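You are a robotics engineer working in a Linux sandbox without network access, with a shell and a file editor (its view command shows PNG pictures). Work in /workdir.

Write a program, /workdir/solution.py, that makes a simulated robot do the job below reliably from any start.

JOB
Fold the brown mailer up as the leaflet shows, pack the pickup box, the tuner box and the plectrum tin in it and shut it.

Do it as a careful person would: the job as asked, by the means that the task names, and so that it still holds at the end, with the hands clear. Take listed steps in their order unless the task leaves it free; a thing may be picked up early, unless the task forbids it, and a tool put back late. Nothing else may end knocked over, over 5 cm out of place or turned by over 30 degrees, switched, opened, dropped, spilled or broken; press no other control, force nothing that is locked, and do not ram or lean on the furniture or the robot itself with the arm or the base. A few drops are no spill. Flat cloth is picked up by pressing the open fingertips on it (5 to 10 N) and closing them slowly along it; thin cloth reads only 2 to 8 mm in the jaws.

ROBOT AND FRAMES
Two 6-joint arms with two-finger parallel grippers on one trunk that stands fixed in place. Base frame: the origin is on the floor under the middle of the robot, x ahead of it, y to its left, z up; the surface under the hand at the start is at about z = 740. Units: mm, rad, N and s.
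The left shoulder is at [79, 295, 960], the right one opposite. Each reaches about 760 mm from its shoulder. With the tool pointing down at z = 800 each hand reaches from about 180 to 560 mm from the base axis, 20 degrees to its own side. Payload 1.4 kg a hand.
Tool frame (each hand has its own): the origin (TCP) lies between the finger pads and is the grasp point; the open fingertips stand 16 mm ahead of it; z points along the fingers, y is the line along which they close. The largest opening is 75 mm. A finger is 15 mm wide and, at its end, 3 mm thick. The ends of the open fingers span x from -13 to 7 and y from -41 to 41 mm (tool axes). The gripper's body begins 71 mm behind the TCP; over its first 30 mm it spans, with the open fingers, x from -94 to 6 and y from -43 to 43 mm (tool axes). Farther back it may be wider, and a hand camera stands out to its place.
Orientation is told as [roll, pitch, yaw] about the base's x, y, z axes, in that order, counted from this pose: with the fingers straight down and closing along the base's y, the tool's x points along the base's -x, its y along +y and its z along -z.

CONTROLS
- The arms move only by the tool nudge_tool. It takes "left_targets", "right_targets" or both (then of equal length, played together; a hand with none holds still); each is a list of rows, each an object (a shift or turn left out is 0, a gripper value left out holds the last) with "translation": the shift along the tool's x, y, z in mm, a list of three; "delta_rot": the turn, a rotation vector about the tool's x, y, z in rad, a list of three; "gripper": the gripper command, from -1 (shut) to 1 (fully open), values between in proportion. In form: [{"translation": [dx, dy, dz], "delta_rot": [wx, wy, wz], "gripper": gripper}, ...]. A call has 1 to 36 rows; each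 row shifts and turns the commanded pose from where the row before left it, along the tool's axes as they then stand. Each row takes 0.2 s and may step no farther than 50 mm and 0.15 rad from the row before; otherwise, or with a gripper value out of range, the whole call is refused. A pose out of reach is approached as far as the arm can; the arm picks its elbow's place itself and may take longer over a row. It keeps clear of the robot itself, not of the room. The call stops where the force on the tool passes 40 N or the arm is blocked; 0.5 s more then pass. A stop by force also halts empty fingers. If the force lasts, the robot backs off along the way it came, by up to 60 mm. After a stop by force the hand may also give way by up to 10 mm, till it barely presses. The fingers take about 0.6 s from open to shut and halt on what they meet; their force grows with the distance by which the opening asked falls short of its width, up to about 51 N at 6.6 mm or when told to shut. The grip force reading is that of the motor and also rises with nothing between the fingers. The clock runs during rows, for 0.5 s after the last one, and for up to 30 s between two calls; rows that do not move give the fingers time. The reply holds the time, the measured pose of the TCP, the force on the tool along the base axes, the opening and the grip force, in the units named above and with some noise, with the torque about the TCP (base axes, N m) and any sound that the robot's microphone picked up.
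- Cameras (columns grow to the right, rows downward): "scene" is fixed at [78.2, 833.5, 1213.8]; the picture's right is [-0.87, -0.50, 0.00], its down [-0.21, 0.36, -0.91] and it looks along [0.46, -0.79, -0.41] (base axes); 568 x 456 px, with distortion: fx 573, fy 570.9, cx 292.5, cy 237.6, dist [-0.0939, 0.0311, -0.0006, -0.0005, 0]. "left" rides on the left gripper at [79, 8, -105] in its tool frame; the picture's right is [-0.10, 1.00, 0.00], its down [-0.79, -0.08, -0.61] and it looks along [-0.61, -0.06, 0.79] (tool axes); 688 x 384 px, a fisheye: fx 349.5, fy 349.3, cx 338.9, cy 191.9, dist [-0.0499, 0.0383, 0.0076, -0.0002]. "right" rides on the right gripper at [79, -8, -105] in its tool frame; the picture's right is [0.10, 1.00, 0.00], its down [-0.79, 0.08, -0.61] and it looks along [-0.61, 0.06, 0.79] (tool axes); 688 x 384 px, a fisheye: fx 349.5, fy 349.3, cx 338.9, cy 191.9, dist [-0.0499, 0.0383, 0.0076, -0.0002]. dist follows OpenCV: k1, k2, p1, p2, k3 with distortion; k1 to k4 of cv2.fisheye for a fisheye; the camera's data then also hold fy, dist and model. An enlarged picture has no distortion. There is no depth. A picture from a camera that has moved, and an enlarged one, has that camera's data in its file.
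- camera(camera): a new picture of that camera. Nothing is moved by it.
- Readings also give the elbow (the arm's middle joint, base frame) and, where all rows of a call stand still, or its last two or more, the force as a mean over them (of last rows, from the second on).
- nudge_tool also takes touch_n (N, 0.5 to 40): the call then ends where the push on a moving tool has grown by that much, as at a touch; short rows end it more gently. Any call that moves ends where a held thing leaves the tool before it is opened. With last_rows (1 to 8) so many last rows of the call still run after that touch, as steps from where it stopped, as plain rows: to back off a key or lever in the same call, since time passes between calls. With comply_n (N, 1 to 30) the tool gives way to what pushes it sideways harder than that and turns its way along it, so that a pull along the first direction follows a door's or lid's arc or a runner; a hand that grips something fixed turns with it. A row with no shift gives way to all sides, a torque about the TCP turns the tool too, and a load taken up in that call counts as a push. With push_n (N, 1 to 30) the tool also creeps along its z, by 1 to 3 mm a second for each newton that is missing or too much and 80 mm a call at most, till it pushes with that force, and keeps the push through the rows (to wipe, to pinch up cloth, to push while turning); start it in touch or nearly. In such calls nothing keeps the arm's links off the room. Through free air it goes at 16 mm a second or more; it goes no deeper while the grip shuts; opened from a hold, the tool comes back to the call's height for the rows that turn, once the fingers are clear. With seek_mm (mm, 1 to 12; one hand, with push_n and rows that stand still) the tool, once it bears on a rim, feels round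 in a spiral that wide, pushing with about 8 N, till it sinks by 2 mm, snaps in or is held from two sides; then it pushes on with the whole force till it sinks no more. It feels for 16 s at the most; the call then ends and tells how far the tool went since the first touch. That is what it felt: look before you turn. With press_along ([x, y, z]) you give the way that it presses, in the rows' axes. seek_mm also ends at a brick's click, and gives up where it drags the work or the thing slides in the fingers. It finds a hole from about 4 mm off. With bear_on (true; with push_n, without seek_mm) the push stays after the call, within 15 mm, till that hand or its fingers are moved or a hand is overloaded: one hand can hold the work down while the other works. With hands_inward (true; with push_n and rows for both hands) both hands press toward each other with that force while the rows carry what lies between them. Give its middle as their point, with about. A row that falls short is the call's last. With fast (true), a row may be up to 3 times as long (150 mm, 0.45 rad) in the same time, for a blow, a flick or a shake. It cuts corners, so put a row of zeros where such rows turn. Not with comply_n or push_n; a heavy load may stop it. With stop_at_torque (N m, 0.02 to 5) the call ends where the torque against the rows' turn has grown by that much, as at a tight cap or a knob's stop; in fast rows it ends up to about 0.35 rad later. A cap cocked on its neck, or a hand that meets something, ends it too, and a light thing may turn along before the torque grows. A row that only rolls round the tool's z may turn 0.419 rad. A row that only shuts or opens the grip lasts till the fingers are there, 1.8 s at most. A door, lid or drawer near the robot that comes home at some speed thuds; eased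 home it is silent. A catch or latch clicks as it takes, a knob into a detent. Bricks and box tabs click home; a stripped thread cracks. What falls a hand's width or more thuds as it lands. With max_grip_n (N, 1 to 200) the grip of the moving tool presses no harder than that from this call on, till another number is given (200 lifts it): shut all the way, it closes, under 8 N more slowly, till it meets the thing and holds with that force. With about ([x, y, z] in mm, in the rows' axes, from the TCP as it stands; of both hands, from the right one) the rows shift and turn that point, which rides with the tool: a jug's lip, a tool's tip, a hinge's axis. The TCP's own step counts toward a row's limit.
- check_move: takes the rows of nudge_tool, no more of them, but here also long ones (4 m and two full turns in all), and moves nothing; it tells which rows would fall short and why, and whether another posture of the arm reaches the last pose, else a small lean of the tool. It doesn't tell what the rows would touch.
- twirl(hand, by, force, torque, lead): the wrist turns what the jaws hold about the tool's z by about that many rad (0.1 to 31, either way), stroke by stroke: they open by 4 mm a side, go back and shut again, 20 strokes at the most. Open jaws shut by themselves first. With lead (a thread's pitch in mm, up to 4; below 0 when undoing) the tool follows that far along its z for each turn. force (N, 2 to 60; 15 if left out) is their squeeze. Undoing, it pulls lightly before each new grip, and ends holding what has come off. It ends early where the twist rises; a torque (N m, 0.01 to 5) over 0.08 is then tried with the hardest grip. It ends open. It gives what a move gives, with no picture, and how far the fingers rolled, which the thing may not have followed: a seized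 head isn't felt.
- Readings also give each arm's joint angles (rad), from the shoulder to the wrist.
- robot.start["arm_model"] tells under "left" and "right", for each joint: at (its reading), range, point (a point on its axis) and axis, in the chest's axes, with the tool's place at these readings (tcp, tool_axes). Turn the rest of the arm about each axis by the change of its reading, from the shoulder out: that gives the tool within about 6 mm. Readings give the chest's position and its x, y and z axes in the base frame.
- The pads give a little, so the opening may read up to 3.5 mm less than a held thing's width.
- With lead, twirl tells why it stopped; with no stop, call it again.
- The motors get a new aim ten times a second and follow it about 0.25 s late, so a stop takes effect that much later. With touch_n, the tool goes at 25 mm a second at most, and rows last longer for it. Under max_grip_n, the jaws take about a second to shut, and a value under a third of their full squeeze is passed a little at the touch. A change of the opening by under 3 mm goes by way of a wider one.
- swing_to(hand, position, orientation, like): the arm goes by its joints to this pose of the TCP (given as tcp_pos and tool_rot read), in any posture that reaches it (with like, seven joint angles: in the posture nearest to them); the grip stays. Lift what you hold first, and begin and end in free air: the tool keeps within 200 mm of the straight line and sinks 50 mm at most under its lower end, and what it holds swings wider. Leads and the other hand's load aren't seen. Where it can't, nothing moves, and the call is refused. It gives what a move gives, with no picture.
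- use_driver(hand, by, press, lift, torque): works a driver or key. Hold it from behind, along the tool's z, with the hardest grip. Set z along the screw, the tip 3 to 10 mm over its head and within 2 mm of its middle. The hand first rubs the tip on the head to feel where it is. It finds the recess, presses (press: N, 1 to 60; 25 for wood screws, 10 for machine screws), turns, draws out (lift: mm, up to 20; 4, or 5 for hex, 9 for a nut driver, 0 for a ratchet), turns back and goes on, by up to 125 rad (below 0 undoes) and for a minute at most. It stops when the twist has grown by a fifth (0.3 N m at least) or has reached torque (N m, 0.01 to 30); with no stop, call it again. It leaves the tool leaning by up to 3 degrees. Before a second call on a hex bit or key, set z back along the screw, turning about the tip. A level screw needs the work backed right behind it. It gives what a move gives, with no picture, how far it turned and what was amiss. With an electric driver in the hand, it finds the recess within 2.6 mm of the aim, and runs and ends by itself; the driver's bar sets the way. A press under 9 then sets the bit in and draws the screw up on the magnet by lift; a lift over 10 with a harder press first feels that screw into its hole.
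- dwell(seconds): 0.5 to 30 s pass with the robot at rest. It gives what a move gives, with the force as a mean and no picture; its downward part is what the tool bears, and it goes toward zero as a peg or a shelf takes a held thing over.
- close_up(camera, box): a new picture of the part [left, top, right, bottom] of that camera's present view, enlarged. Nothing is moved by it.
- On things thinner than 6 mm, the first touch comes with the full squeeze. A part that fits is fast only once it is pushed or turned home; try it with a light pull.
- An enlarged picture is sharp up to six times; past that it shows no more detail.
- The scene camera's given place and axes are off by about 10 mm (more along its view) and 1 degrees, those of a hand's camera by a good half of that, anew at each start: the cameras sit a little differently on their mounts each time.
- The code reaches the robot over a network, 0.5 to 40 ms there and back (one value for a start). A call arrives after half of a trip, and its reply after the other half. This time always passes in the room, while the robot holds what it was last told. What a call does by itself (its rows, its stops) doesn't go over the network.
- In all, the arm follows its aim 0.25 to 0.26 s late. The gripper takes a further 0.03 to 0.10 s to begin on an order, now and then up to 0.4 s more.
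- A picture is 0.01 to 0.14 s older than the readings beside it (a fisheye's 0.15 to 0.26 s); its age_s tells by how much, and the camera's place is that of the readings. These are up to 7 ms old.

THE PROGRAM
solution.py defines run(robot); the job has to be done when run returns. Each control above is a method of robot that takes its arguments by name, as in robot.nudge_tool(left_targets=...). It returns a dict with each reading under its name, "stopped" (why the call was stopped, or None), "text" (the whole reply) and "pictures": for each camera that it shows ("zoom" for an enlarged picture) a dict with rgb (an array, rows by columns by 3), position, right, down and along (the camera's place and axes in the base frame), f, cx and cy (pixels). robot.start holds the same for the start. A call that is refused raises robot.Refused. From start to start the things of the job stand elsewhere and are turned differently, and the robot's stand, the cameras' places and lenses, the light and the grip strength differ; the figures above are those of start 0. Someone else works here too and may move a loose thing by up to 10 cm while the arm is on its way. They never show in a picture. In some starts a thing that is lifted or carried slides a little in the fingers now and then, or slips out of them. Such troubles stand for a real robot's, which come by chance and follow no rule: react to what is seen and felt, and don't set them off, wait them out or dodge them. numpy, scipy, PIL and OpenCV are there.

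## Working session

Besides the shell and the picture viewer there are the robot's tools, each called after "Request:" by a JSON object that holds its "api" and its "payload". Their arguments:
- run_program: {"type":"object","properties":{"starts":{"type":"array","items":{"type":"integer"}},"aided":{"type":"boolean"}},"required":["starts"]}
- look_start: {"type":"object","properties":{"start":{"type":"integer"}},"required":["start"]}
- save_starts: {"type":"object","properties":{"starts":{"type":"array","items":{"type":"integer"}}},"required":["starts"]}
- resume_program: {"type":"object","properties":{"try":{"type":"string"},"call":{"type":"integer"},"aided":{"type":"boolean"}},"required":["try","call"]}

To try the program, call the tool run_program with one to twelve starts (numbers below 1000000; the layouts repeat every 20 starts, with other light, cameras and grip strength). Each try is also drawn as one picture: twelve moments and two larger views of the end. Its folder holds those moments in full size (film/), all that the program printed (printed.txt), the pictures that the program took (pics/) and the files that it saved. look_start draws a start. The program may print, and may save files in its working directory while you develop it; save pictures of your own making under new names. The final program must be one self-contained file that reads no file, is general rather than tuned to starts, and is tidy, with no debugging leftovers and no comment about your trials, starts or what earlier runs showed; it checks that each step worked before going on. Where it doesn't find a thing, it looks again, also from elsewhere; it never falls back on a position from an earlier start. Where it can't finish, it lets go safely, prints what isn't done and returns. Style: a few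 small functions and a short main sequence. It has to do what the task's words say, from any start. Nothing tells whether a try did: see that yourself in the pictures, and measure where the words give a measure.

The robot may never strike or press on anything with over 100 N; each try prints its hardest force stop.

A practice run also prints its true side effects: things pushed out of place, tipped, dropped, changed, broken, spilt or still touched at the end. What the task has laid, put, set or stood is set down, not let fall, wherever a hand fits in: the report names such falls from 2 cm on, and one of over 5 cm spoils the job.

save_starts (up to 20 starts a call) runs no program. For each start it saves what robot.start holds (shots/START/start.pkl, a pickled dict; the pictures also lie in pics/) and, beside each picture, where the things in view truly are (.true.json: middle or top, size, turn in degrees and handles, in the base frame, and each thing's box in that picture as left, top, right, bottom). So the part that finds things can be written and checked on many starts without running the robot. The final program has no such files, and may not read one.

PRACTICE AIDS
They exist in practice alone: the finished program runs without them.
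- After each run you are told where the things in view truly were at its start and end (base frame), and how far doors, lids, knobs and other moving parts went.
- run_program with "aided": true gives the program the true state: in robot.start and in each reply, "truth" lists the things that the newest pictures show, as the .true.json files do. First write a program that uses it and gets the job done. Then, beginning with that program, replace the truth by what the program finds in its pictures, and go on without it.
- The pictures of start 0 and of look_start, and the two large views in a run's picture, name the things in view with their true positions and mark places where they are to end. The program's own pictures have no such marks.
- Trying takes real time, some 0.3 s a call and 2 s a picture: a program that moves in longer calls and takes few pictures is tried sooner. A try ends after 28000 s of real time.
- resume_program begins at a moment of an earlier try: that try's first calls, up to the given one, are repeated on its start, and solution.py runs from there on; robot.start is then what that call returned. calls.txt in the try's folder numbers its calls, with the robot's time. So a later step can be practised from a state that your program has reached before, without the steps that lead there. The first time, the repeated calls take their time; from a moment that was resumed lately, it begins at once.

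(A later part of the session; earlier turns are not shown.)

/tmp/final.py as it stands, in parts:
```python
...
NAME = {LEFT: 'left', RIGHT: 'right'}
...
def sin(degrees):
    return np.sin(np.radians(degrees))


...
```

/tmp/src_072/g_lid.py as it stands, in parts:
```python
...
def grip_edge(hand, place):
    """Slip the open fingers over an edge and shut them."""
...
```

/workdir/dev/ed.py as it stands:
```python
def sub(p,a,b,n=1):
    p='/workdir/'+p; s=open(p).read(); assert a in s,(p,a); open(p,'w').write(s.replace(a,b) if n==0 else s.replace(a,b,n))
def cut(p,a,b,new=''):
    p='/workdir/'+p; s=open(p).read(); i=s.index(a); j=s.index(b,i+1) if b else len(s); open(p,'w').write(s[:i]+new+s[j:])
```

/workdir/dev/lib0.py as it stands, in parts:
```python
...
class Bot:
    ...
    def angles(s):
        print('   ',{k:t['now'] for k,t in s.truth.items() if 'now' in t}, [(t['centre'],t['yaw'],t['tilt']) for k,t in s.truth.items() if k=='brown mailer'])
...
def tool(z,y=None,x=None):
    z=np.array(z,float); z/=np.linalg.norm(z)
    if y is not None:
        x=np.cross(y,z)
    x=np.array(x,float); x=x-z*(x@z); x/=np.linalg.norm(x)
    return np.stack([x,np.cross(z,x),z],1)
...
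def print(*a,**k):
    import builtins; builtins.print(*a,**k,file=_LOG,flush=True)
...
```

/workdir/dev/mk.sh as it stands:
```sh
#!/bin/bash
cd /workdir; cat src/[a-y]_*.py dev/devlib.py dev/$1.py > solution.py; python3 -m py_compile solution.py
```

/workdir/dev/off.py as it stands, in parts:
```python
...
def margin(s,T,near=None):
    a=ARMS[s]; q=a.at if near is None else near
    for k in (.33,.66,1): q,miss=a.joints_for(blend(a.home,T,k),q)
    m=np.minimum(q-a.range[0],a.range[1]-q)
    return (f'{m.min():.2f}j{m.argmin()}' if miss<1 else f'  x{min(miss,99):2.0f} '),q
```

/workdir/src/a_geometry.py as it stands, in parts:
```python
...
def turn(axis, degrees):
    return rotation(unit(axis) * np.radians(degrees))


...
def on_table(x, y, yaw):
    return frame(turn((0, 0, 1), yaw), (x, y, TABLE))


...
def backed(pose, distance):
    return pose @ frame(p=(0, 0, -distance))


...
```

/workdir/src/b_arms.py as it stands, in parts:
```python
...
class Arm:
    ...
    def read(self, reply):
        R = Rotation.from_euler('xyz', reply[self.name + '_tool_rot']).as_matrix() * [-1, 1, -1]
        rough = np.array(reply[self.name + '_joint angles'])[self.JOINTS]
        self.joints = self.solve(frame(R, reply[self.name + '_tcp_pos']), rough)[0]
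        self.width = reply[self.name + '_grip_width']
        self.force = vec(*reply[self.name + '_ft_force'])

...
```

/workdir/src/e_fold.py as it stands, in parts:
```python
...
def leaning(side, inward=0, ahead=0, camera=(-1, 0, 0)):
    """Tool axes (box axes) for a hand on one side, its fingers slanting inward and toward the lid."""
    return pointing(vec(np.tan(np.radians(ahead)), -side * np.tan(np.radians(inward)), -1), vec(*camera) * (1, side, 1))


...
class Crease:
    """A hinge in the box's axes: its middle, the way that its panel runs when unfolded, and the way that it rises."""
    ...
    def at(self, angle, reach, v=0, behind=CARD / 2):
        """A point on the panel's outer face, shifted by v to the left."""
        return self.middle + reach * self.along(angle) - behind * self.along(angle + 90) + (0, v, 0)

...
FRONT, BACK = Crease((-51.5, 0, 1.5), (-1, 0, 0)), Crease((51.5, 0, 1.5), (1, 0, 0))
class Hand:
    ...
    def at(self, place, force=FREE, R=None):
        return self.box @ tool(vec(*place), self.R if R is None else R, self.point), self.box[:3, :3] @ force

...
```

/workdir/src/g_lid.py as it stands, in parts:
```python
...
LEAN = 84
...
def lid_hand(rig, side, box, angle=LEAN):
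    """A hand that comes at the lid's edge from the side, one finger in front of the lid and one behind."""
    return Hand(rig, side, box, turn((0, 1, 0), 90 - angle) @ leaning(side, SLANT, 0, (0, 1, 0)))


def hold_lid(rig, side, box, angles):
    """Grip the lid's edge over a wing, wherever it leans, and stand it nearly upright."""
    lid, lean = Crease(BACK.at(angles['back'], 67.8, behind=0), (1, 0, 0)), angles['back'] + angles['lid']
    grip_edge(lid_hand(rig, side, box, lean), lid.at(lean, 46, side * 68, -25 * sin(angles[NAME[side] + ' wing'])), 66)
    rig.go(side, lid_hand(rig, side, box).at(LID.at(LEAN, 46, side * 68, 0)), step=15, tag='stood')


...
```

```bash
cd /workdir; cat dev/off.py dev/py dev/dry.py dev/e28.py dev/e29.py; cat dev/br.sh; cat dev/devlib.py
```

```text
"""offline helpers: exec(open('dev/off.py').read())"""
import pickle,glob,os,sys,numpy as np
for f in sorted(glob.glob('/workdir/src/[a-y]_*.py')): exec(compile(open(f).read(),f,'exec'))
np.set_printoptions(precision=2,suppress=True,linewidth=200)
def note(*a): pass
def far(*a): pass
def peek(*a): pass
S={'fake':1}
def start(i): return pickle.load(open(f'/workdir/shots/{i}/start.pkl','rb'))
ARMS={s:Arm(s,start(4)) for s in (1,-1)}
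def margin(s,T,near=None):
    a=ARMS[s]; q=a.at if near is None else near
    for k in (.33,.66,1): q,miss=a.joints_for(blend(a.home,T,k),q)
    m=np.minimum(q-a.range[0],a.range[1]-q)
    return (f'{m.min():.2f}j{m.argmin()}' if miss<1 else f'  x{min(miss,99):2.0f} '),q
#!/bin/bash
PYTHONPATH=/workdir/dev:$PYTHONPATH exec python3 "$@"
"""dry.py [starts]: whole job with perfect arms and scripted outcomes; prints reach misses"""
import sys,pickle,os,numpy as np,glob
d='/tmp/fk'+''.join(sys.argv[1:2]); os.makedirs(d,exist_ok=True); os.chdir(d)
def one(n):
    G={}; exec(compile(open('/workdir/solution.py').read(),'solution.py','exec'),G); S=G['S']; S['fake']=1
    st=pickle.load(open(f"/workdir/shots/{n}/start.pkl",'rb')); D=pickle.load(open('/workdir/dev/benches.pkl','rb'))[n]
    class Fake:
        Refused=ValueError
        def __init__(s): s.arms={sd:G['Arm'](sd,st) for sd in(1,-1)}; s.t=0; s.start={**st,**s.reply()}
        def reply(s):
            r={'stopped':None,'text':'','time_s':float(s.t)}
            for a in s.arms.values():
                T=a.chain(a.joints)[0]; n=a.name; q=np.zeros(7); q[a.JOINTS]=a.joints
                r.update({n+'_tcp_pos':T[:3,3],n+'_tool_rot':G['Rotation'].from_matrix(T[:3,:3]*[-1,1,-1]).as_euler('xyz'),n+'_joint angles':q,n+'_grip_width':a.width,n+'_ft_force':[0,0,0],n+'_grasp_force':0})
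            return r
        def dwell(s,seconds): s.t+=seconds; return s.reply()
        def nudge_tool(s,**k):
            for a in s.arms.values():
                for row in k.get(a.name+'_targets',[]):
                    t,w=np.array(row['translation']),np.array(row.get('delta_rot',[0,0,0]))
                    assert np.linalg.norm(t)<=50 and np.linalg.norm(w)<=.15,row
                    a.joints=a.solve(a.chain(a.joints)[0]@G['offset'](np.r_[t,w]),a.joints)[0]
                    if "gripper" in row: a.width=max(2,(row["gripper"]+1)*37.5)
            s.t+=.5+.2*max(len(v) for q,v in k.items() if 'targets' in q); return s.reply()
    rig=S['rig']=G['Rig'](G['Spy'](Fake()))
    for h in(1,-1): rig[h].errors=D['errors'][h]; rig[h].card=(0,0)
    C=pickle.load(open('/workdir/dev/benches.pkl','rb'))[n]; B=G['Bench']; b=B.__new__(B); b.things=C['things']; b.hold=None; b.box=S['box']=D['box']; b.angles=dict.fromkeys(G['PANELS'],0)
    b.room=G['Room'].__new__(G['Room']); b.room.room=C['room']; b.lane=b.room.lane(); b.station=G['on_table'](G['WORK_X'],b.lane,0)
    A=dict(b.angles); N=G['NAME']; LV={}
    def wrap(f,g):
        o=G[f]
        def w(*a,**k): r=o(*a,**k); A.update(g(*a)); return r
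        G[f]=w
    wrap('start_walls',lambda *a:{'back':38,'front':13,'left wing':24,'right wing':24}); wrap('fold_back',lambda *a:{'back':83}); wrap('fold_front',lambda *a:{'front':83})
    wrap('fold_ear',lambda r,s,bx,w,*a:{f"{N[s]} {'front' if w is G['FRONT'] else 'back'} ear":82,'front':66,'back':69,'lid':-12,**({'right wing':-2} if os.environ.get('FLAT') else {})}); wrap('flatten_wing',lambda r,s,*a:{N[s]+' wing':9,'back':85})
    wrap('fold_side',lambda r,s,*a:setattr(r,'clicks',r.clicks+1) or {N[s]+' outer':90,N[s]+' inner':90,N[s]+' top':88}); wrap('fold_wing',lambda r,s,*a:{N[s]+' wing':100}); wrap('crease_flap',lambda *a:{'flap':42,'lid':20}); wrap('shut_lid',lambda *a:{'lid':93,'flap':88})
    G['sight_mailer']=lambda rig,v,box,ang,aims:(S.__setitem__('box',box),(box,dict(A)))[1]; G['Rig'].look=lambda s,side:None; G['truthing']=lambda n:''; G['mark']=lambda *a:0
    G['sight_thing']=lambda v,name,level=0:(1.,b.box if level else b.things[name]); G['Grasp'].is_kept=lambda *a:True
    try:
        for s in G['steps'](rig,b):
            if os.environ.get('MOVE') and s[0].startswith('packing'):
                u,v,yaw=eval(os.environ['MOVE']); k=s[0][12:]; b.things[k]=G['on_table'](G['WORK_X']+u,b.lane+v*(1 if 'pickup' in k else -1),yaw*(-1 if 'pickup' in k else 1))
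            G['attempt'](rig,b,*s)
    finally:
        L=open('log.txt').read().split('\n'); out=[]; job=''
        for i,l in enumerate(L):
            if l.startswith('=='): job=l[3:20]
            if l.startswith('['): tag=l.split()[0].split(']')[1]
            if 'FAR' in l:
                import re; m=float(re.search(r'\] ([\d.]+) \[',l)[1])
                if m>4: out.append(f"{job.rsplit(' ',2)[0]}/{tag if L[i-1][0]=='[' else '?'}:{l.split()[2][0]}{m:.0f}")
            if 'TROUBLE' in l: out.append(l[:50])
            if os.environ.get('MOVE') and l.startswith('pick '): out.append(' '.join(l.split()[3:]))
        print(n,'lane',b.lane,'t',round(rig.reply['time_s']),'calls',rig.robot.n,'; '.join(out),flush=True)
for n in map(int,sys.argv[1:] or '0 1 2 3 5 7 9 11 12 13 14 17'.split()): one(n)
def run(robot): S['both']=1; job(robot,0,tries=4)
_attempt=attempt
def attempt(rig,bench,job,step,aims,done):
    """the mailer is shifted behind the program's back before each step"""
    rng=S.setdefault('rng',np.random.default_rng(int(bench.box[0,3]*10)))
    if S['inject'] and job not in('making room','shutting the lid','packing the tuner box','packing the plectrum tin'):
        a=rng.uniform(70,290); d=rng.uniform(45,75); T=frame(turn((0,0,1),rng.uniform(-10,10)),(d*cos(a),d*sin(a)*.8,0))
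        note('INJECT',flat_place(T)); believed=bench.box
        if job=='the back wall': bench.box=S['box']=bench.box@inverse(T)
        else:
            side=flatter_wing(bench); hold_lid(rig,side,bench.box,bench.angles); drag(rig,bench,side,bench.station@T); rig.go(side,44,backed(rig[side].goal,105),step=25)
            bench.look(rig); bench.box=S['box']=bench.station
    _attempt(rig,bench,job,step,aims,done)
def run(robot): S['both']=1; S['inject']=1; job(robot,0,tries=4)
#!/bin/bash
# br.sh run : brief of all starts
cd /workdir; for d in $(ls -dv runs/$1_start*); do echo "${d#runs/}: $(grep -E '^==|TROUBLE|FAILED|DONE' $d/log.txt | sed -E 's/^== (the )?//; s/ 0 [0-9.]+$//; s/ ([1-3]) [0-9.]+$/ #\1/' | cut -c1-${W:-110} | paste -sd'|')"; done
# ---------------------------------------------------------------- DEV
import pickle, builtins, os
from PIL import Image
np.set_printoptions(precision=1,suppress=True,linewidth=200)
_LOG=open('log.txt','w')
def note(*a): builtins.print(*[f'{x:.1f}' if isinstance(x,float) else x for x in a],file=_LOG,flush=True)
QUIET=[0]; TR={}; S={}; FAR=[]
def far(*a): FAR.append(a)
def short(k): return ''.join(w[0] for w in k.split())
def tr(r):
    T={t['name'].replace('brown mailer ',''):t for t in r.get('truth',[])}; TR.update(T)
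    out=[]
    for k,t in T.items():
        if 'now' in t and abs(t['now']-S.get(('ang',k),0))>1.5: S['ang',k]=t['now']; out.append(f"{short(k)}={t['now']:.0f}")
        if k in('brown mailer','pickup box','tuner box','plectrum tin'):
            s=f"{short(k)}@{t['centre'][0]:.0f},{t['centre'][1]:.0f},{t['centre'][2]:.0f},{t['yaw']+90:.0f},{t['tilt']}"
            if s!=S.get(('pos',k)): S['pos',k]=s; out.append(s)
    return ' '.join(out)
class Spy:
    def __init__(s,robot): s._r=robot; s.start=robot.start; s.Refused=robot.Refused; s.n=0
    def __getattr__(s,k):
        def f(**kw):
            r=s.last=getattr(s._r,k)(**kw); s.n+=1
            if r.get('stopped') and 'left the tool' in r['stopped']: note(f'   [{s.n}] left the tool')
            return r
        return f
_move=Rig.move
def move(s,paths,tag='',**k):
    err=None
    try: ok=_move(s,paths,**k)
    except Failed as e: ok=False; err=e
    r=s.reply; f=lambda a:','.join(f'{x:.0f}' for x in a); B=S.get('box',np.eye(4))
    t=tr(r); snd=[l for l in r['text'].split('\n') if 'sound' in l or 'heard' in l]
    if tag or (t and not QUIET[0]) or not ok or snd:
        note(f'[{s.robot.n}]{tag}',*[f"{NAME[h][0]}:{f(apply(inverse(B)@s[h].pose,TIP))} e{f(B[:3,:3].T@(s[h].pose-s[h].goal)[:3,3])} F{f(B[:3,:3].T@s[h].force)} w{s[h].width:.0f}" for h in (NAME if S.get('both') else paths)],*snd,t)
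    if FAR: note('   FAR',len(FAR),*max(FAR,key=lambda a:a[2])); FAR.clear()
    if not ok: note('   STOP',r['stopped'],[l for l in r['text'].split('\n') if not l.startswith(('left_','right_','chest','time_s')) and 'joints allow' not in l])
    if err: raise err
    return ok
Rig.move=move
def begin(robot,run=None,call=None):
    rig=S['rig']=Rig(Spy(robot)); S['hist']={}
    if run:
        H=pickle.load(open(f'/workdir/runs/{run}/hist.pkl','rb')); n=max(k for k in H if k<=call); h=H[n]
        for sd,a in rig.arms.items(): v=h['arms'][sd]; a.errors,a.aim,a.opening,a.sent,a.push=v if len(v)>3 else (*v,v[1],np.zeros(3)); a.sent=np.r_[a.sent[:6],a.opening]
        S.update(h['S']); TR.update(h['TR']); rig.robot.n=call; S['hist']={k:v for k,v in H.items() if k<=n}; note('resumed',n)
    else:
        S['scene']=robot.start['pictures']['scene']; tr(robot.start)
        S['box']=calibrate(rig); t=TR.get('brown mailer')
        if t: S['W']=S['box']@inverse(on_table(*t['centre'][:2],t['yaw']+90))
        rig.go(LEFT,75,tag='calibrated')
    S['strict']=1
    return rig
def truebox():
    S.setdefault('W',S['box']@inverse(on_table(350,23,2)))
    t=TR['brown mailer']; S['box']=S['W']@on_table(*t['centre'][:2],t['yaw']+90); return S['box']
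def shot(rig,name,X=(0,0,50),half=170):
    if S.get('fake'): return
    v=View(S['scene']); X=apply(S['box'],X); c=v.pixels(X); h=half*v.picture['f']/apply(inverse(v.pose),X)[2]; H,W=v.light.shape
    r=rig.robot.close_up(camera='scene',box=[int(x) for x in(max(0,c[0]-h*1.25),max(0,c[1]-h),min(W,c[0]+h*1.25),min(H,c[1]+h))])
    im=r['pictures']['zoom']['rgb']; im=np.clip((im/255.)**.8*255*1.15,0,255).astype('u1')
    Image.fromarray(im).save(f's{rig.robot.n:03d}_{name}.png'); t=tr(r)
    if t: note(f'[{rig.robot.n}]pic {name}',t)
    return View(r['pictures']['zoom'])
def hand(rig,side,name):
    if S.get('fake'): return
    v=rig.look(side); Image.fromarray(v.picture['rgb']).save(f's{rig.robot.n:03d}_{name}.png'); t=tr(rig.robot.last)
    if t: note(f'[{rig.robot.n}]pic {name}',t)
    return v
def now(name):
    t=TR.get(name); return t['now'] if t else np.nan
def peek(rig,side):
    if not S.get('fake'): rig.look(side); tr(rig.robot.last)
def tipshot(rig,side,name,c=None,half=22):
    if S.get('fake'): return
    if c is None:
        v=rig.look(side); c=v.pixels(apply(rig[side].pose,S['tip']))
    r=rig.robot.close_up(camera=NAME[side],box=[int(x) for x in(c[0]-half*1.8,c[1]-half,c[0]+half*1.8,c[1]+half)]); tr(r)
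    Image.fromarray(r['pictures']['zoom']['rgb']).save(f's{rig.robot.n:03d}_{name}.png'); return c
def canreach(rig,side,T):
    """ask the controller about a straight move from the present aim"""
    a=rig[side]; q,miss=a.joints_for(T)
    if miss>2: return f'ik{miss:.0f}'
    step=inverse(a.chain(a.sent[:6])[0])@a.chain(q)[0]
    t=rig.robot.check_move(**{NAME[side]+'_targets':[{'translation':step[:3,3].tolist(),'delta_rot':rotvec(step[:3,:3]).tolist()}]})['text']
    import re
    m=re.search(r'row \d+: ([^\n;.]*)',t)
    return m.group(1)[-28:] if m else 'ok'

def guarded(f):
    def run(robot):
        try: f(robot)
        except Failed as e: note('FAILED',str(e)[:80]); shot(S.pop('rig'),'failed',(0,0,70),190)
    return run

def ang(rig,side,t):
    r=rig.reply; n=NAME[side]; a=[now(f'{n} {k}') for k in('outer wall','wall top','inner wall')]
    tab=88+68*cos(a[0])+7*cos(a[0]+a[1])+69*cos(sum(a)),1.5+68*sin(a[0])+7*sin(a[0]+a[1])+69*sin(sum(a))
    note('  ',t,vec(*a),'tab %.1f %.1f'%tab,'N',r[n+'_grasp_force'],'w',rig[side].width,'walls',now('front wall'),now('back wall'))

def pack_view(v):
    return dict(picture=v.picture,pose=v.pose,side=v.arm.side if v.arm else 0)

LONG={'front':'front wall','back':'back wall','lid':'lid','flap':'tuck flap',**{f'{n} {a}':f'{n} {b}' for n in('left','right') for a,b in(('front ear','front ear'),('back ear','back ear'),('outer','outer wall'),('top','wall top'),('inner','inner wall'),('wing','lid wing'))}}
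def truthing(name):
    tr(S['rig'].robot.last); t=TR.get(name)
    return '' if not t else 'true '+str(flat_place(S['W']@on_table(*t['centre'][:2],t['yaw'])))+f" z{t['centre'][2]} t{t['tilt']}"
_look=Rig.look
def look(s,side):
    v=_look(s,side); v.n=s.robot.n; v.t=tr(s.robot.last); v.seen=[t['name'].replace('brown mailer ','') for t in s.robot.last.get('truth',[])]
    if v.t: note(f'[{v.n}]pic',v.t)
    return v
Rig.look=look
LOOKS=[]
def true_mailer(): return truebox(),{k:now(v) for k,v in LONG.items()}
def record(rig,views,box,angles,out):
    LOOKS.append(dict(job=S.get('job'),aims=S.get('aims'),prior=(box,dict(angles)),out=out,true=true_mailer() if TR else None,TR=dict(TR),W=S.get('W'),hands={h:(a.pose,a.width) for h,a in rig.arms.items()},card={h:a.card for h,a in rig.arms.items()},
        views=[dict(n=v.n,side=v.arm.side,pose=v.pose,seen=v.seen,picture={**v.picture,'rgb':cv2.imencode('.png',v.picture['rgb'])[1]}) for v in views]))
    with open('looks.pkl','ab') as f: pickle.dump(LOOKS.pop(),f)
_sight=globals().get('sight_mailer')
def sight_mailer(rig,views,box,angles,aims):
    S['qs']=[]; out=_sight(rig,views,box,angles,aims); S['aims']=aims
    record(rig,views,box,angles,out)
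    if not out: note(f'[{rig.robot.n}]look NOT SEEN',S['qs']); return out
    err=[]
    if TR:
        b,a=true_mailer(); err=['| err',flat_place(inverse(b)@out[0]),*[f'{short(k)}:{v:.0f}' for k,v in a.items() if abs(v-out[1][k])>8]]
    S['box']=out[0]
    note(f'[{rig.robot.n}]look',flat_place(out[0]),*['q%.0f'%(q*100) for q in S['qs']],*[f'{short(k)}={v:.0f}' for k,v in out[1].items() if abs(v-angles[k])>2.5],*err); return out
def mark(rig,bench):
    S['marks']={**S.get('marks',{}),rig.robot.n:S['job']}; note('   mark',rig.robot.n)
    pickle.dump(dict(bench=bench.__dict__|{'room':bench.room.room},card={h:a.card for h,a in rig.arms.items()},arms={h:(a.errors,a.aim,a.opening,a.sent,a.push) for h,a in rig.arms.items()},S={k:v for k,v in S.items() if k not in('hist','rig')},TR=dict(TR)),open(f'mark{rig.robot.n}.pkl','wb'))
def restore(robot,run,call):
    rig=S['rig']=Rig(Spy(robot)); S['hist']={}; M=pickle.load(open(f'/workdir/runs/{run}/mark{call}.pkl','rb')); S.update(M['S']); TR.update(M['TR']); rig.robot.n=call
    for h,a in rig.arms.items(): a.errors,a.aim,a.opening,a.sent,a.push=M['arms'][h]; a.card=M['card'][h]
    b=Bench.__new__(Bench); b.__dict__.update(M['bench']); b.room=Room.__new__(Room); b.room.room=M['bench']['room']
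    return rig,b
def job(robot,aid=1,run=None,call=None,until=None,tries=2):
    if run: rig,bench=restore(robot,run,call); skip=S['job']
    else:
        rig=begin(robot); S['strict']=0; bench=Bench(rig,S['box']); skip=None; note('lane',bench.lane)
        for n,T in bench.things.items(): note('   thing',n,flat_place(T),truthing(n))
    S['aid']=aid; S['tries']=tries; S['strict']=0
    try:
        for st in steps(rig,bench):
            if st[0]==until: S['job']=until; mark(rig,bench); break
            if skip and st[0]!=skip: continue
            skip=None; attempt(rig,bench,*st)
        note('DONE',rig.reply['time_s'])
    except Failed as e: note('FAILED',str(e)[:80],rig.reply['time_s'])
    shot(rig,'end',(0,0,70),190)
```

```bash
cd /workdir; export OMP_NUM_THREADS=1; grep -h -B3 -A3 "TROUBLE.*reach" runs/090_start{5000,7008}/log.txt | cut -c1-200 | head -60; cat > /tmp/r.py <<'E'
exec(open('dev/off.py').read())
for bx,by in ((382,20),(382,80),(330,70),(400,-40),(400,80),(320,-30)):
  box=on_table(bx,by,0)
  for side in (1,-1):
    for lean in (60,70,84):
      out=[]
      for ori,sl in ((lean,65),(84,65),(90,65),(84,55),(84,45),(lean,45)):
        R=turn((0,1,0),90-ori)@leaning(side,sl,0,(0,1,0))
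        lid=Crease(BACK.at(lean,67.8,behind=0),(1,0,0))
        P=box@tool(lid.at(lean,46,side*68,0),R)
        out.append(margin(side,backed(P,105))[0]+' '+margin(side,P)[0])
      print(bx,by,side,lean,' | '.join(out))
E
python3 /tmp/r.py
```

```text
[230] l:-105,150,170 e-192,-11,30 F0,-0,0 w74 r:-26,-180,172 e-0,1,2 F0,-0,1 w75 
   FAR 4 left [479.4 212.8 899.4] 30.0 [-0.1  0.9  1.1  1.5  0.6 -1.6]
   STOP None []
TROUBLE the left hand cannot reach [479. 213. 899.]
   FAR 1 left [ 285.2  280.1 1023.6] 8.1 [-0.2  0.   1.7  1.5  1.1 -0.2]
[242]look [351.5  61.5 -13.3] q31 | err [-1.3  0.8 -0. ] lbe:-12 rbe:-12
== the front wall 2 477.0
[242] l:-103,154,170 e-204,-6,33 F-0,0,0 w74 r:-25,-181,169 e1,-0,-1 F-0,0,-0 w75 
   FAR 4 left [494.4 210.2 897.6] 39.4 [-0.1  0.9  1.1  1.5  0.6 -1.7]
   STOP None []
TROUBLE the left hand cannot reach [494. 210. 898.]
   FAR 1 left [ 286.5  282.3 1023.7] 7.3 [-0.2  0.   1.7  1.5  1.1 -0.2]
[254]look [351.5  61.5 -13.3] q32 | err [-1.3  0.8 -0. ] lbe:-12 rbe:-12
== the front wall 3 490.5
[254] l:-104,147,169 e-205,-12,32 F-1,0,1 w74 r:-25,-181,172 e0,-1,2 F0,-0,0 w75 
   FAR 4 left [494.8 210.1 897.5] 39.5 [-0.1  0.9  1.1  1.5  0.6 -1.6]
   STOP None []
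TROUBLE the left hand cannot reach [495. 210. 897.]
   FAR 1 left [ 285.7  277.  1022. ] 7.1 [-0.2  0.   1.7  1.5  1.1 -0.2]
[266]look [351.5  61.5 -13.3] q31 | err [-1.3  0.8 -0. ] lbe:-12 rbe:-12
FAILED it does not come out as it should 504.1
--
[281] l:-76,167,169 e-180,6,32 F0,-2,0 w75 r:-97,-170,171 e-2,-0,1 F0,-1,-1 w75 
   FAR 4 left [477.8 281.3 895.9] 32.9 [-0.2  0.9  1.2  1.5  0.4 -1.6]
   STOP None []
TROUBLE the left hand cannot reach [478. 281. 896.]
   FAR 2 left [ 289.2  306.9 1022.2] 14.8 [-0.3  0.   1.7  1.5  1.  -0.4]
[293]look [380.5  96.5   3.7] q34 rw=0 | err [-0.6  1.2 -0.5] lbe:-21 rbe:-24
== the front wall 2 546.2
[293] l:-73,178,171 e-177,17,34 F-1,0,0 w75 r:-95,-163,170 e1,1,-0 F1,1,0 w75 
   FAR 4 left [477.4 280.7 896.1] 32.8 [-0.2  0.9  1.2  1.5  0.4 -1.6]
   STOP None []
TROUBLE the left hand cannot reach [477. 281. 896.]
   FAR 2 left [ 289.8  317.2 1024.3] 15.7 [-0.4  0.   1.7  1.5  1.  -0.4]
[305]look [380.5  96.    3.7] q34 | err [-0.6  0.7 -0.5] lbe:-21 rbe:-24
== the front wall 3 559.0
[305] l:-74,173,171 e-178,12,33 F-0,1,1 w75 r:-97,-163,171 e-1,1,1 F0,0,0 w75 
   FAR 4 left [476.2 280.2 896.5] 31.4 [-0.2  0.9  1.2  1.5  0.4 -1.6]
   STOP None []
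TROUBLE the left hand cannot reach [476. 280. 897.]
   FAR 2 left [ 290.   312.5 1023.6] 16.7 [-0.3  0.   1.7  1.5  1.  -0.4]
[317]look [380.5  96.    3.7] q34 | err [-0.6  0.7 -0.5] lbe:-21 rbe:-24
FAILED it does not come out as it should 572.0
382 20 1 60   x24  0.12j3 | 0.15j3 0.36j4 | 0.28j5 0.38j4 | 0.19j3 0.54j4 | 0.15j3 0.60j3 |   x43    x13 
382 20 1 70   x 9  0.33j4 | 0.18j3 0.37j4 | 0.27j5 0.38j4 | 0.22j3 0.54j4 | 0.18j3 0.63j3 |   x19  0.20j3
382 20 1 84 0.23j3 0.37j4 | 0.23j3 0.37j4 | 0.26j5 0.39j4 | 0.27j3 0.54j4 | 0.24j3 0.70j3 | 0.24j3 0.70j3
382 20 -1 60   x16  0.30j4 | 0.35j4 0.39j4 | 0.36j4 0.41j4 | 0.34j3 0.56j4 | 0.24j3 0.66j3 |   x39    x12 
382 20 -1 70 0.00j3 0.33j4 | 0.35j4 0.39j4 | 0.36j4 0.42j4 | 0.37j3 0.56j4 | 0.28j3 0.70j3 |   x14  0.27j3
382 20 -1 84 0.35j4 0.40j4 | 0.35j4 0.40j4 | 0.36j4 0.43j4 | 0.43j3 0.57j4 | 0.34j3 0.73j4 | 0.34j3 0.73j4
382 80 1 60   x38    x 8  |   x 8  0.36j4 |   x 1  0.36j4 |   x 3  0.50j3 | 0.00j3 0.47j3 |   x51    x19 
382 80 1 70   x24  0.16j3 |   x 7  0.36j4 |   x 2  0.36j4 |   x 1  0.53j4 | 0.02j3 0.50j3 |   x28  0.08j3
382 80 1 84   x 5  0.36j4 |   x 5  0.36j4 |   x 4  0.36j4 | 0.03j3 0.53j4 | 0.07j3 0.56j3 | 0.07j3 0.56j3
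382 80 -1 60   x 5  0.31j4 | 0.37j4 0.45j4 | 0.38j4 0.48j4 | 0.54j3 0.60j4 | 0.35j3 0.69j2 |   x36    x87 
382 80 -1 70 0.33j4 0.37j4 | 0.37j4 0.45j4 | 0.39j4 0.49j4 | 0.54j4 0.61j4 | 0.39j3 0.76j3 |   x10  0.32j3
382 80 -1 84 0.37j4 0.47j4 | 0.37j4 0.47j4 | 0.39j4 0.51j4 | 0.55j4 0.62j4 | 0.46j3 0.77j4 | 0.46j3 0.77j4
330 70 1 60   x26  0.11j3 | 0.02j5 0.35j4 |   x 1  0.36j4 | 0.13j3 0.53j4 | 0.17j3 0.65j3 |   x36    x 1 
330 70 1 70   x14  0.34j4 | 0.00j5 0.35j4 |   x 2  0.36j4 | 0.14j3 0.53j4 | 0.18j3 0.67j3 |   x14  0.31j3
330 70 1 84   x 2  0.35j4 |   x 2  0.35j4 |   x 4  0.36j4 | 0.16j3 0.53j4 | 0.20j3 0.70j5 | 0.20j3 0.70j5
330 70 -1 60 0.16j3 0.31j4 | 0.37j4 0.46j4 | 0.38j4 0.50j4 | 0.54j4 0.61j4 | 0.52j3 0.77j4 |   x17  0.21j3
330 70 -1 70 0.33j4 0.38j4 | 0.37j4 0.47j4 | 0.38j4 0.51j4 | 0.55j4 0.62j4 | 0.54j3 0.77j4 | 0.11j3 0.59j3
330 70 -1 84 0.37j4 0.49j4 | 0.37j4 0.49j4 | 0.39j4 0.53j4 | 0.55j4 0.63j4 | 0.59j3 0.79j4 | 0.59j3 0.79j4
400 -40 1 60   x16  0.25j2 | 0.35j4 0.40j4 | 0.36j4 0.43j4 | 0.34j3 0.57j4 | 0.19j3 0.60j3 |   x44    x21 
400 -40 1 70 0.00j3 0.34j4 | 0.35j4 0.41j4 | 0.36j4 0.44j4 | 0.38j3 0.57j4 | 0.25j3 0.66j3 |   x18  0.15j3
400 -40 1 84 0.35j4 0.41j4 | 0.35j4 0.41j4 | 0.36j4 0.44j4 | 0.45j3 0.58j4 | 0.33j3 0.74j3 | 0.33j3 0.74j3
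400 -40 -1 60   x32    x 4  |   x 1  0.36j4 | 0.15j3 0.37j4 | 0.03j3 0.53j4 | 0.01j3 0.49j3 |   x51    x21 
400 -40 -1 70   x17  0.31j3 | 0.02j3 0.36j4 | 0.18j5 0.37j4 | 0.08j3 0.53j4 | 0.06j3 0.53j3 |   x27  0.05j3
400 -40 -1 84 0.08j3 0.36j4 | 0.08j3 0.36j4 | 0.16j5 0.37j4 | 0.14j3 0.53j4 | 0.13j3 0.60j3 | 0.13j3 0.60j3
400 80 1 60   x41    x12  |   x11  0.36j4 |   x 3  0.36j4 |   x 6  0.44j3 |   x 5  0.40j3 |   x57    x25 
400 80 1 70   x27  0.08j3 |   x 9  0.36j4 |   x 2  0.36j4 |   x 4  0.48j3 |   x 3  0.44j3 |   x33    x 1 
400 80 1 84   x 7  0.36j4 |   x 7  0.36j4 |   x 3  0.36j4 | 0.00j3 0.53j4 | 0.02j3 0.51j3 | 0.02j3 0.51j3
400 80 -1 60   x10  0.29j2 | 0.36j4 0.44j4 | 0.38j4 0.47j4 | 0.46j3 0.59j4 | 0.25j3 0.53j2 |   x44    x27 
400 80 -1 70 0.24j3 0.36j4 | 0.37j4 0.45j4 | 0.38j4 0.48j4 | 0.51j3 0.60j4 | 0.31j3 0.67j2 |   x17    x21 
400 80 -1 84 0.37j4 0.46j4 | 0.37j4 0.46j4 | 0.39j4 0.50j4 | 0.55j4 0.61j4 | 0.40j3 0.77j4 | 0.40j3 0.77j4
320 -30 1 60 0.00j3 0.30j4 | 0.35j4 0.41j4 | 0.36j4 0.45j4 | 0.53j4 0.58j4 | 0.46j3 0.74j4 |   x18  0.22j3
320 -30 1 70 0.28j3 0.35j4 | 0.35j4 0.42j4 | 0.36j4 0.45j4 | 0.53j4 0.58j4 | 0.48j3 0.75j4 | 0.07j3 0.57j3
320 -30 1 84 0.35j4 0.43j4 | 0.35j4 0.43j4 | 0.36j4 0.47j4 | 0.53j4 0.59j4 | 0.51j3 0.76j4 | 0.51j3 0.76j4
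320 -30 -1 60   x15  0.31j4 | 0.21j5 0.36j4 | 0.19j5 0.38j4 | 0.32j3 0.54j4 | 0.31j3 0.71j4 |   x27  0.11j3
320 -30 -1 70   x 2  0.33j4 | 0.20j5 0.37j4 | 0.18j5 0.38j4 | 0.32j3 0.54j4 | 0.31j3 0.71j4 |   x 5  0.44j3
320 -30 -1 84 0.18j5 0.37j4 | 0.18j5 0.37j4 | 0.16j5 0.39j4 | 0.34j3 0.54j4 | 0.34j3 0.72j4 | 0.34j3 0.72j4
```

```bash
cd /workdir; export OMP_NUM_THREADS=1; dev/py - <<'E'
from ed import *
sub('src/g_lid.py',"""    grip_edge(lid_hand(rig, side, box, lean), lid.at(lean, 46, side * 68, -25 * sin(angles[NAME[side] + ' wing'])), 66)""",
"""    grip_edge(lid_hand(rig, side, box, max(lean, LEAN)), lid.at(lean, 46, side * 68, -25 * sin(angles[NAME[side] + ' wing'])), 70, 100)""")
E
dev/mk.sh e28; (python3 dev/dry.py 0 1 2 3 5 7 & python3 dev/dry.py 9 11 12 13 14 17; wait) 2>&1 | cut -c1-220; python3 dev/final.py /tmp/final.py
```

```text
0 lane 90 t 820 calls 283 the right side/around:r4; the right side/flat:r9; the right side/off:r8; the lid's/?:l7; the lid's/?:l5; the lid's/?:l17; the lid's/behind:l6
9 lane 75 t 834 calls 295 the right side/flat:r6; the right side/off:r5; the lid's/?:l10
11 lane 60 t 814 calls 281 the lid's/?:l10; shutting the/c126:r8
1 lane -35 t 850 calls 306 shutting the/bear:r6; shutting the/c126:r10
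12 lane -35 t 815 calls 281 shutting the/bear:r5; shutting the/c126:r10
2 lane 90 t 825 calls 285 the back wall/?:r14; the back wall/pinch:r11; the right side/around:r7; the right side/flat:r12; the right side/off:r11; the lid's/?:l8; the lid's/?:l6; the lid's/?:l18; the lid's/behind:l7
13 lane -70 t 863 calls 307 the right side/around:r7; the lid's/stood:r8; shutting the/bear:r14; shutting the/c126:r9
3 lane 20 t 848 calls 306 shutting the/c126:r10
14 lane -10 t 823 calls 284 shutting the/c126:r10
5 lane -35 t 843 calls 296 shutting the/bear:r5; shutting the/c126:r10
17 lane 20 t 833 calls 294 shutting the/c126:r8
7 lane 20 t 845 calls 296 packing/left:r14; shutting the/c126:r12
1693 lines; longest 153 ; >130: 21
```

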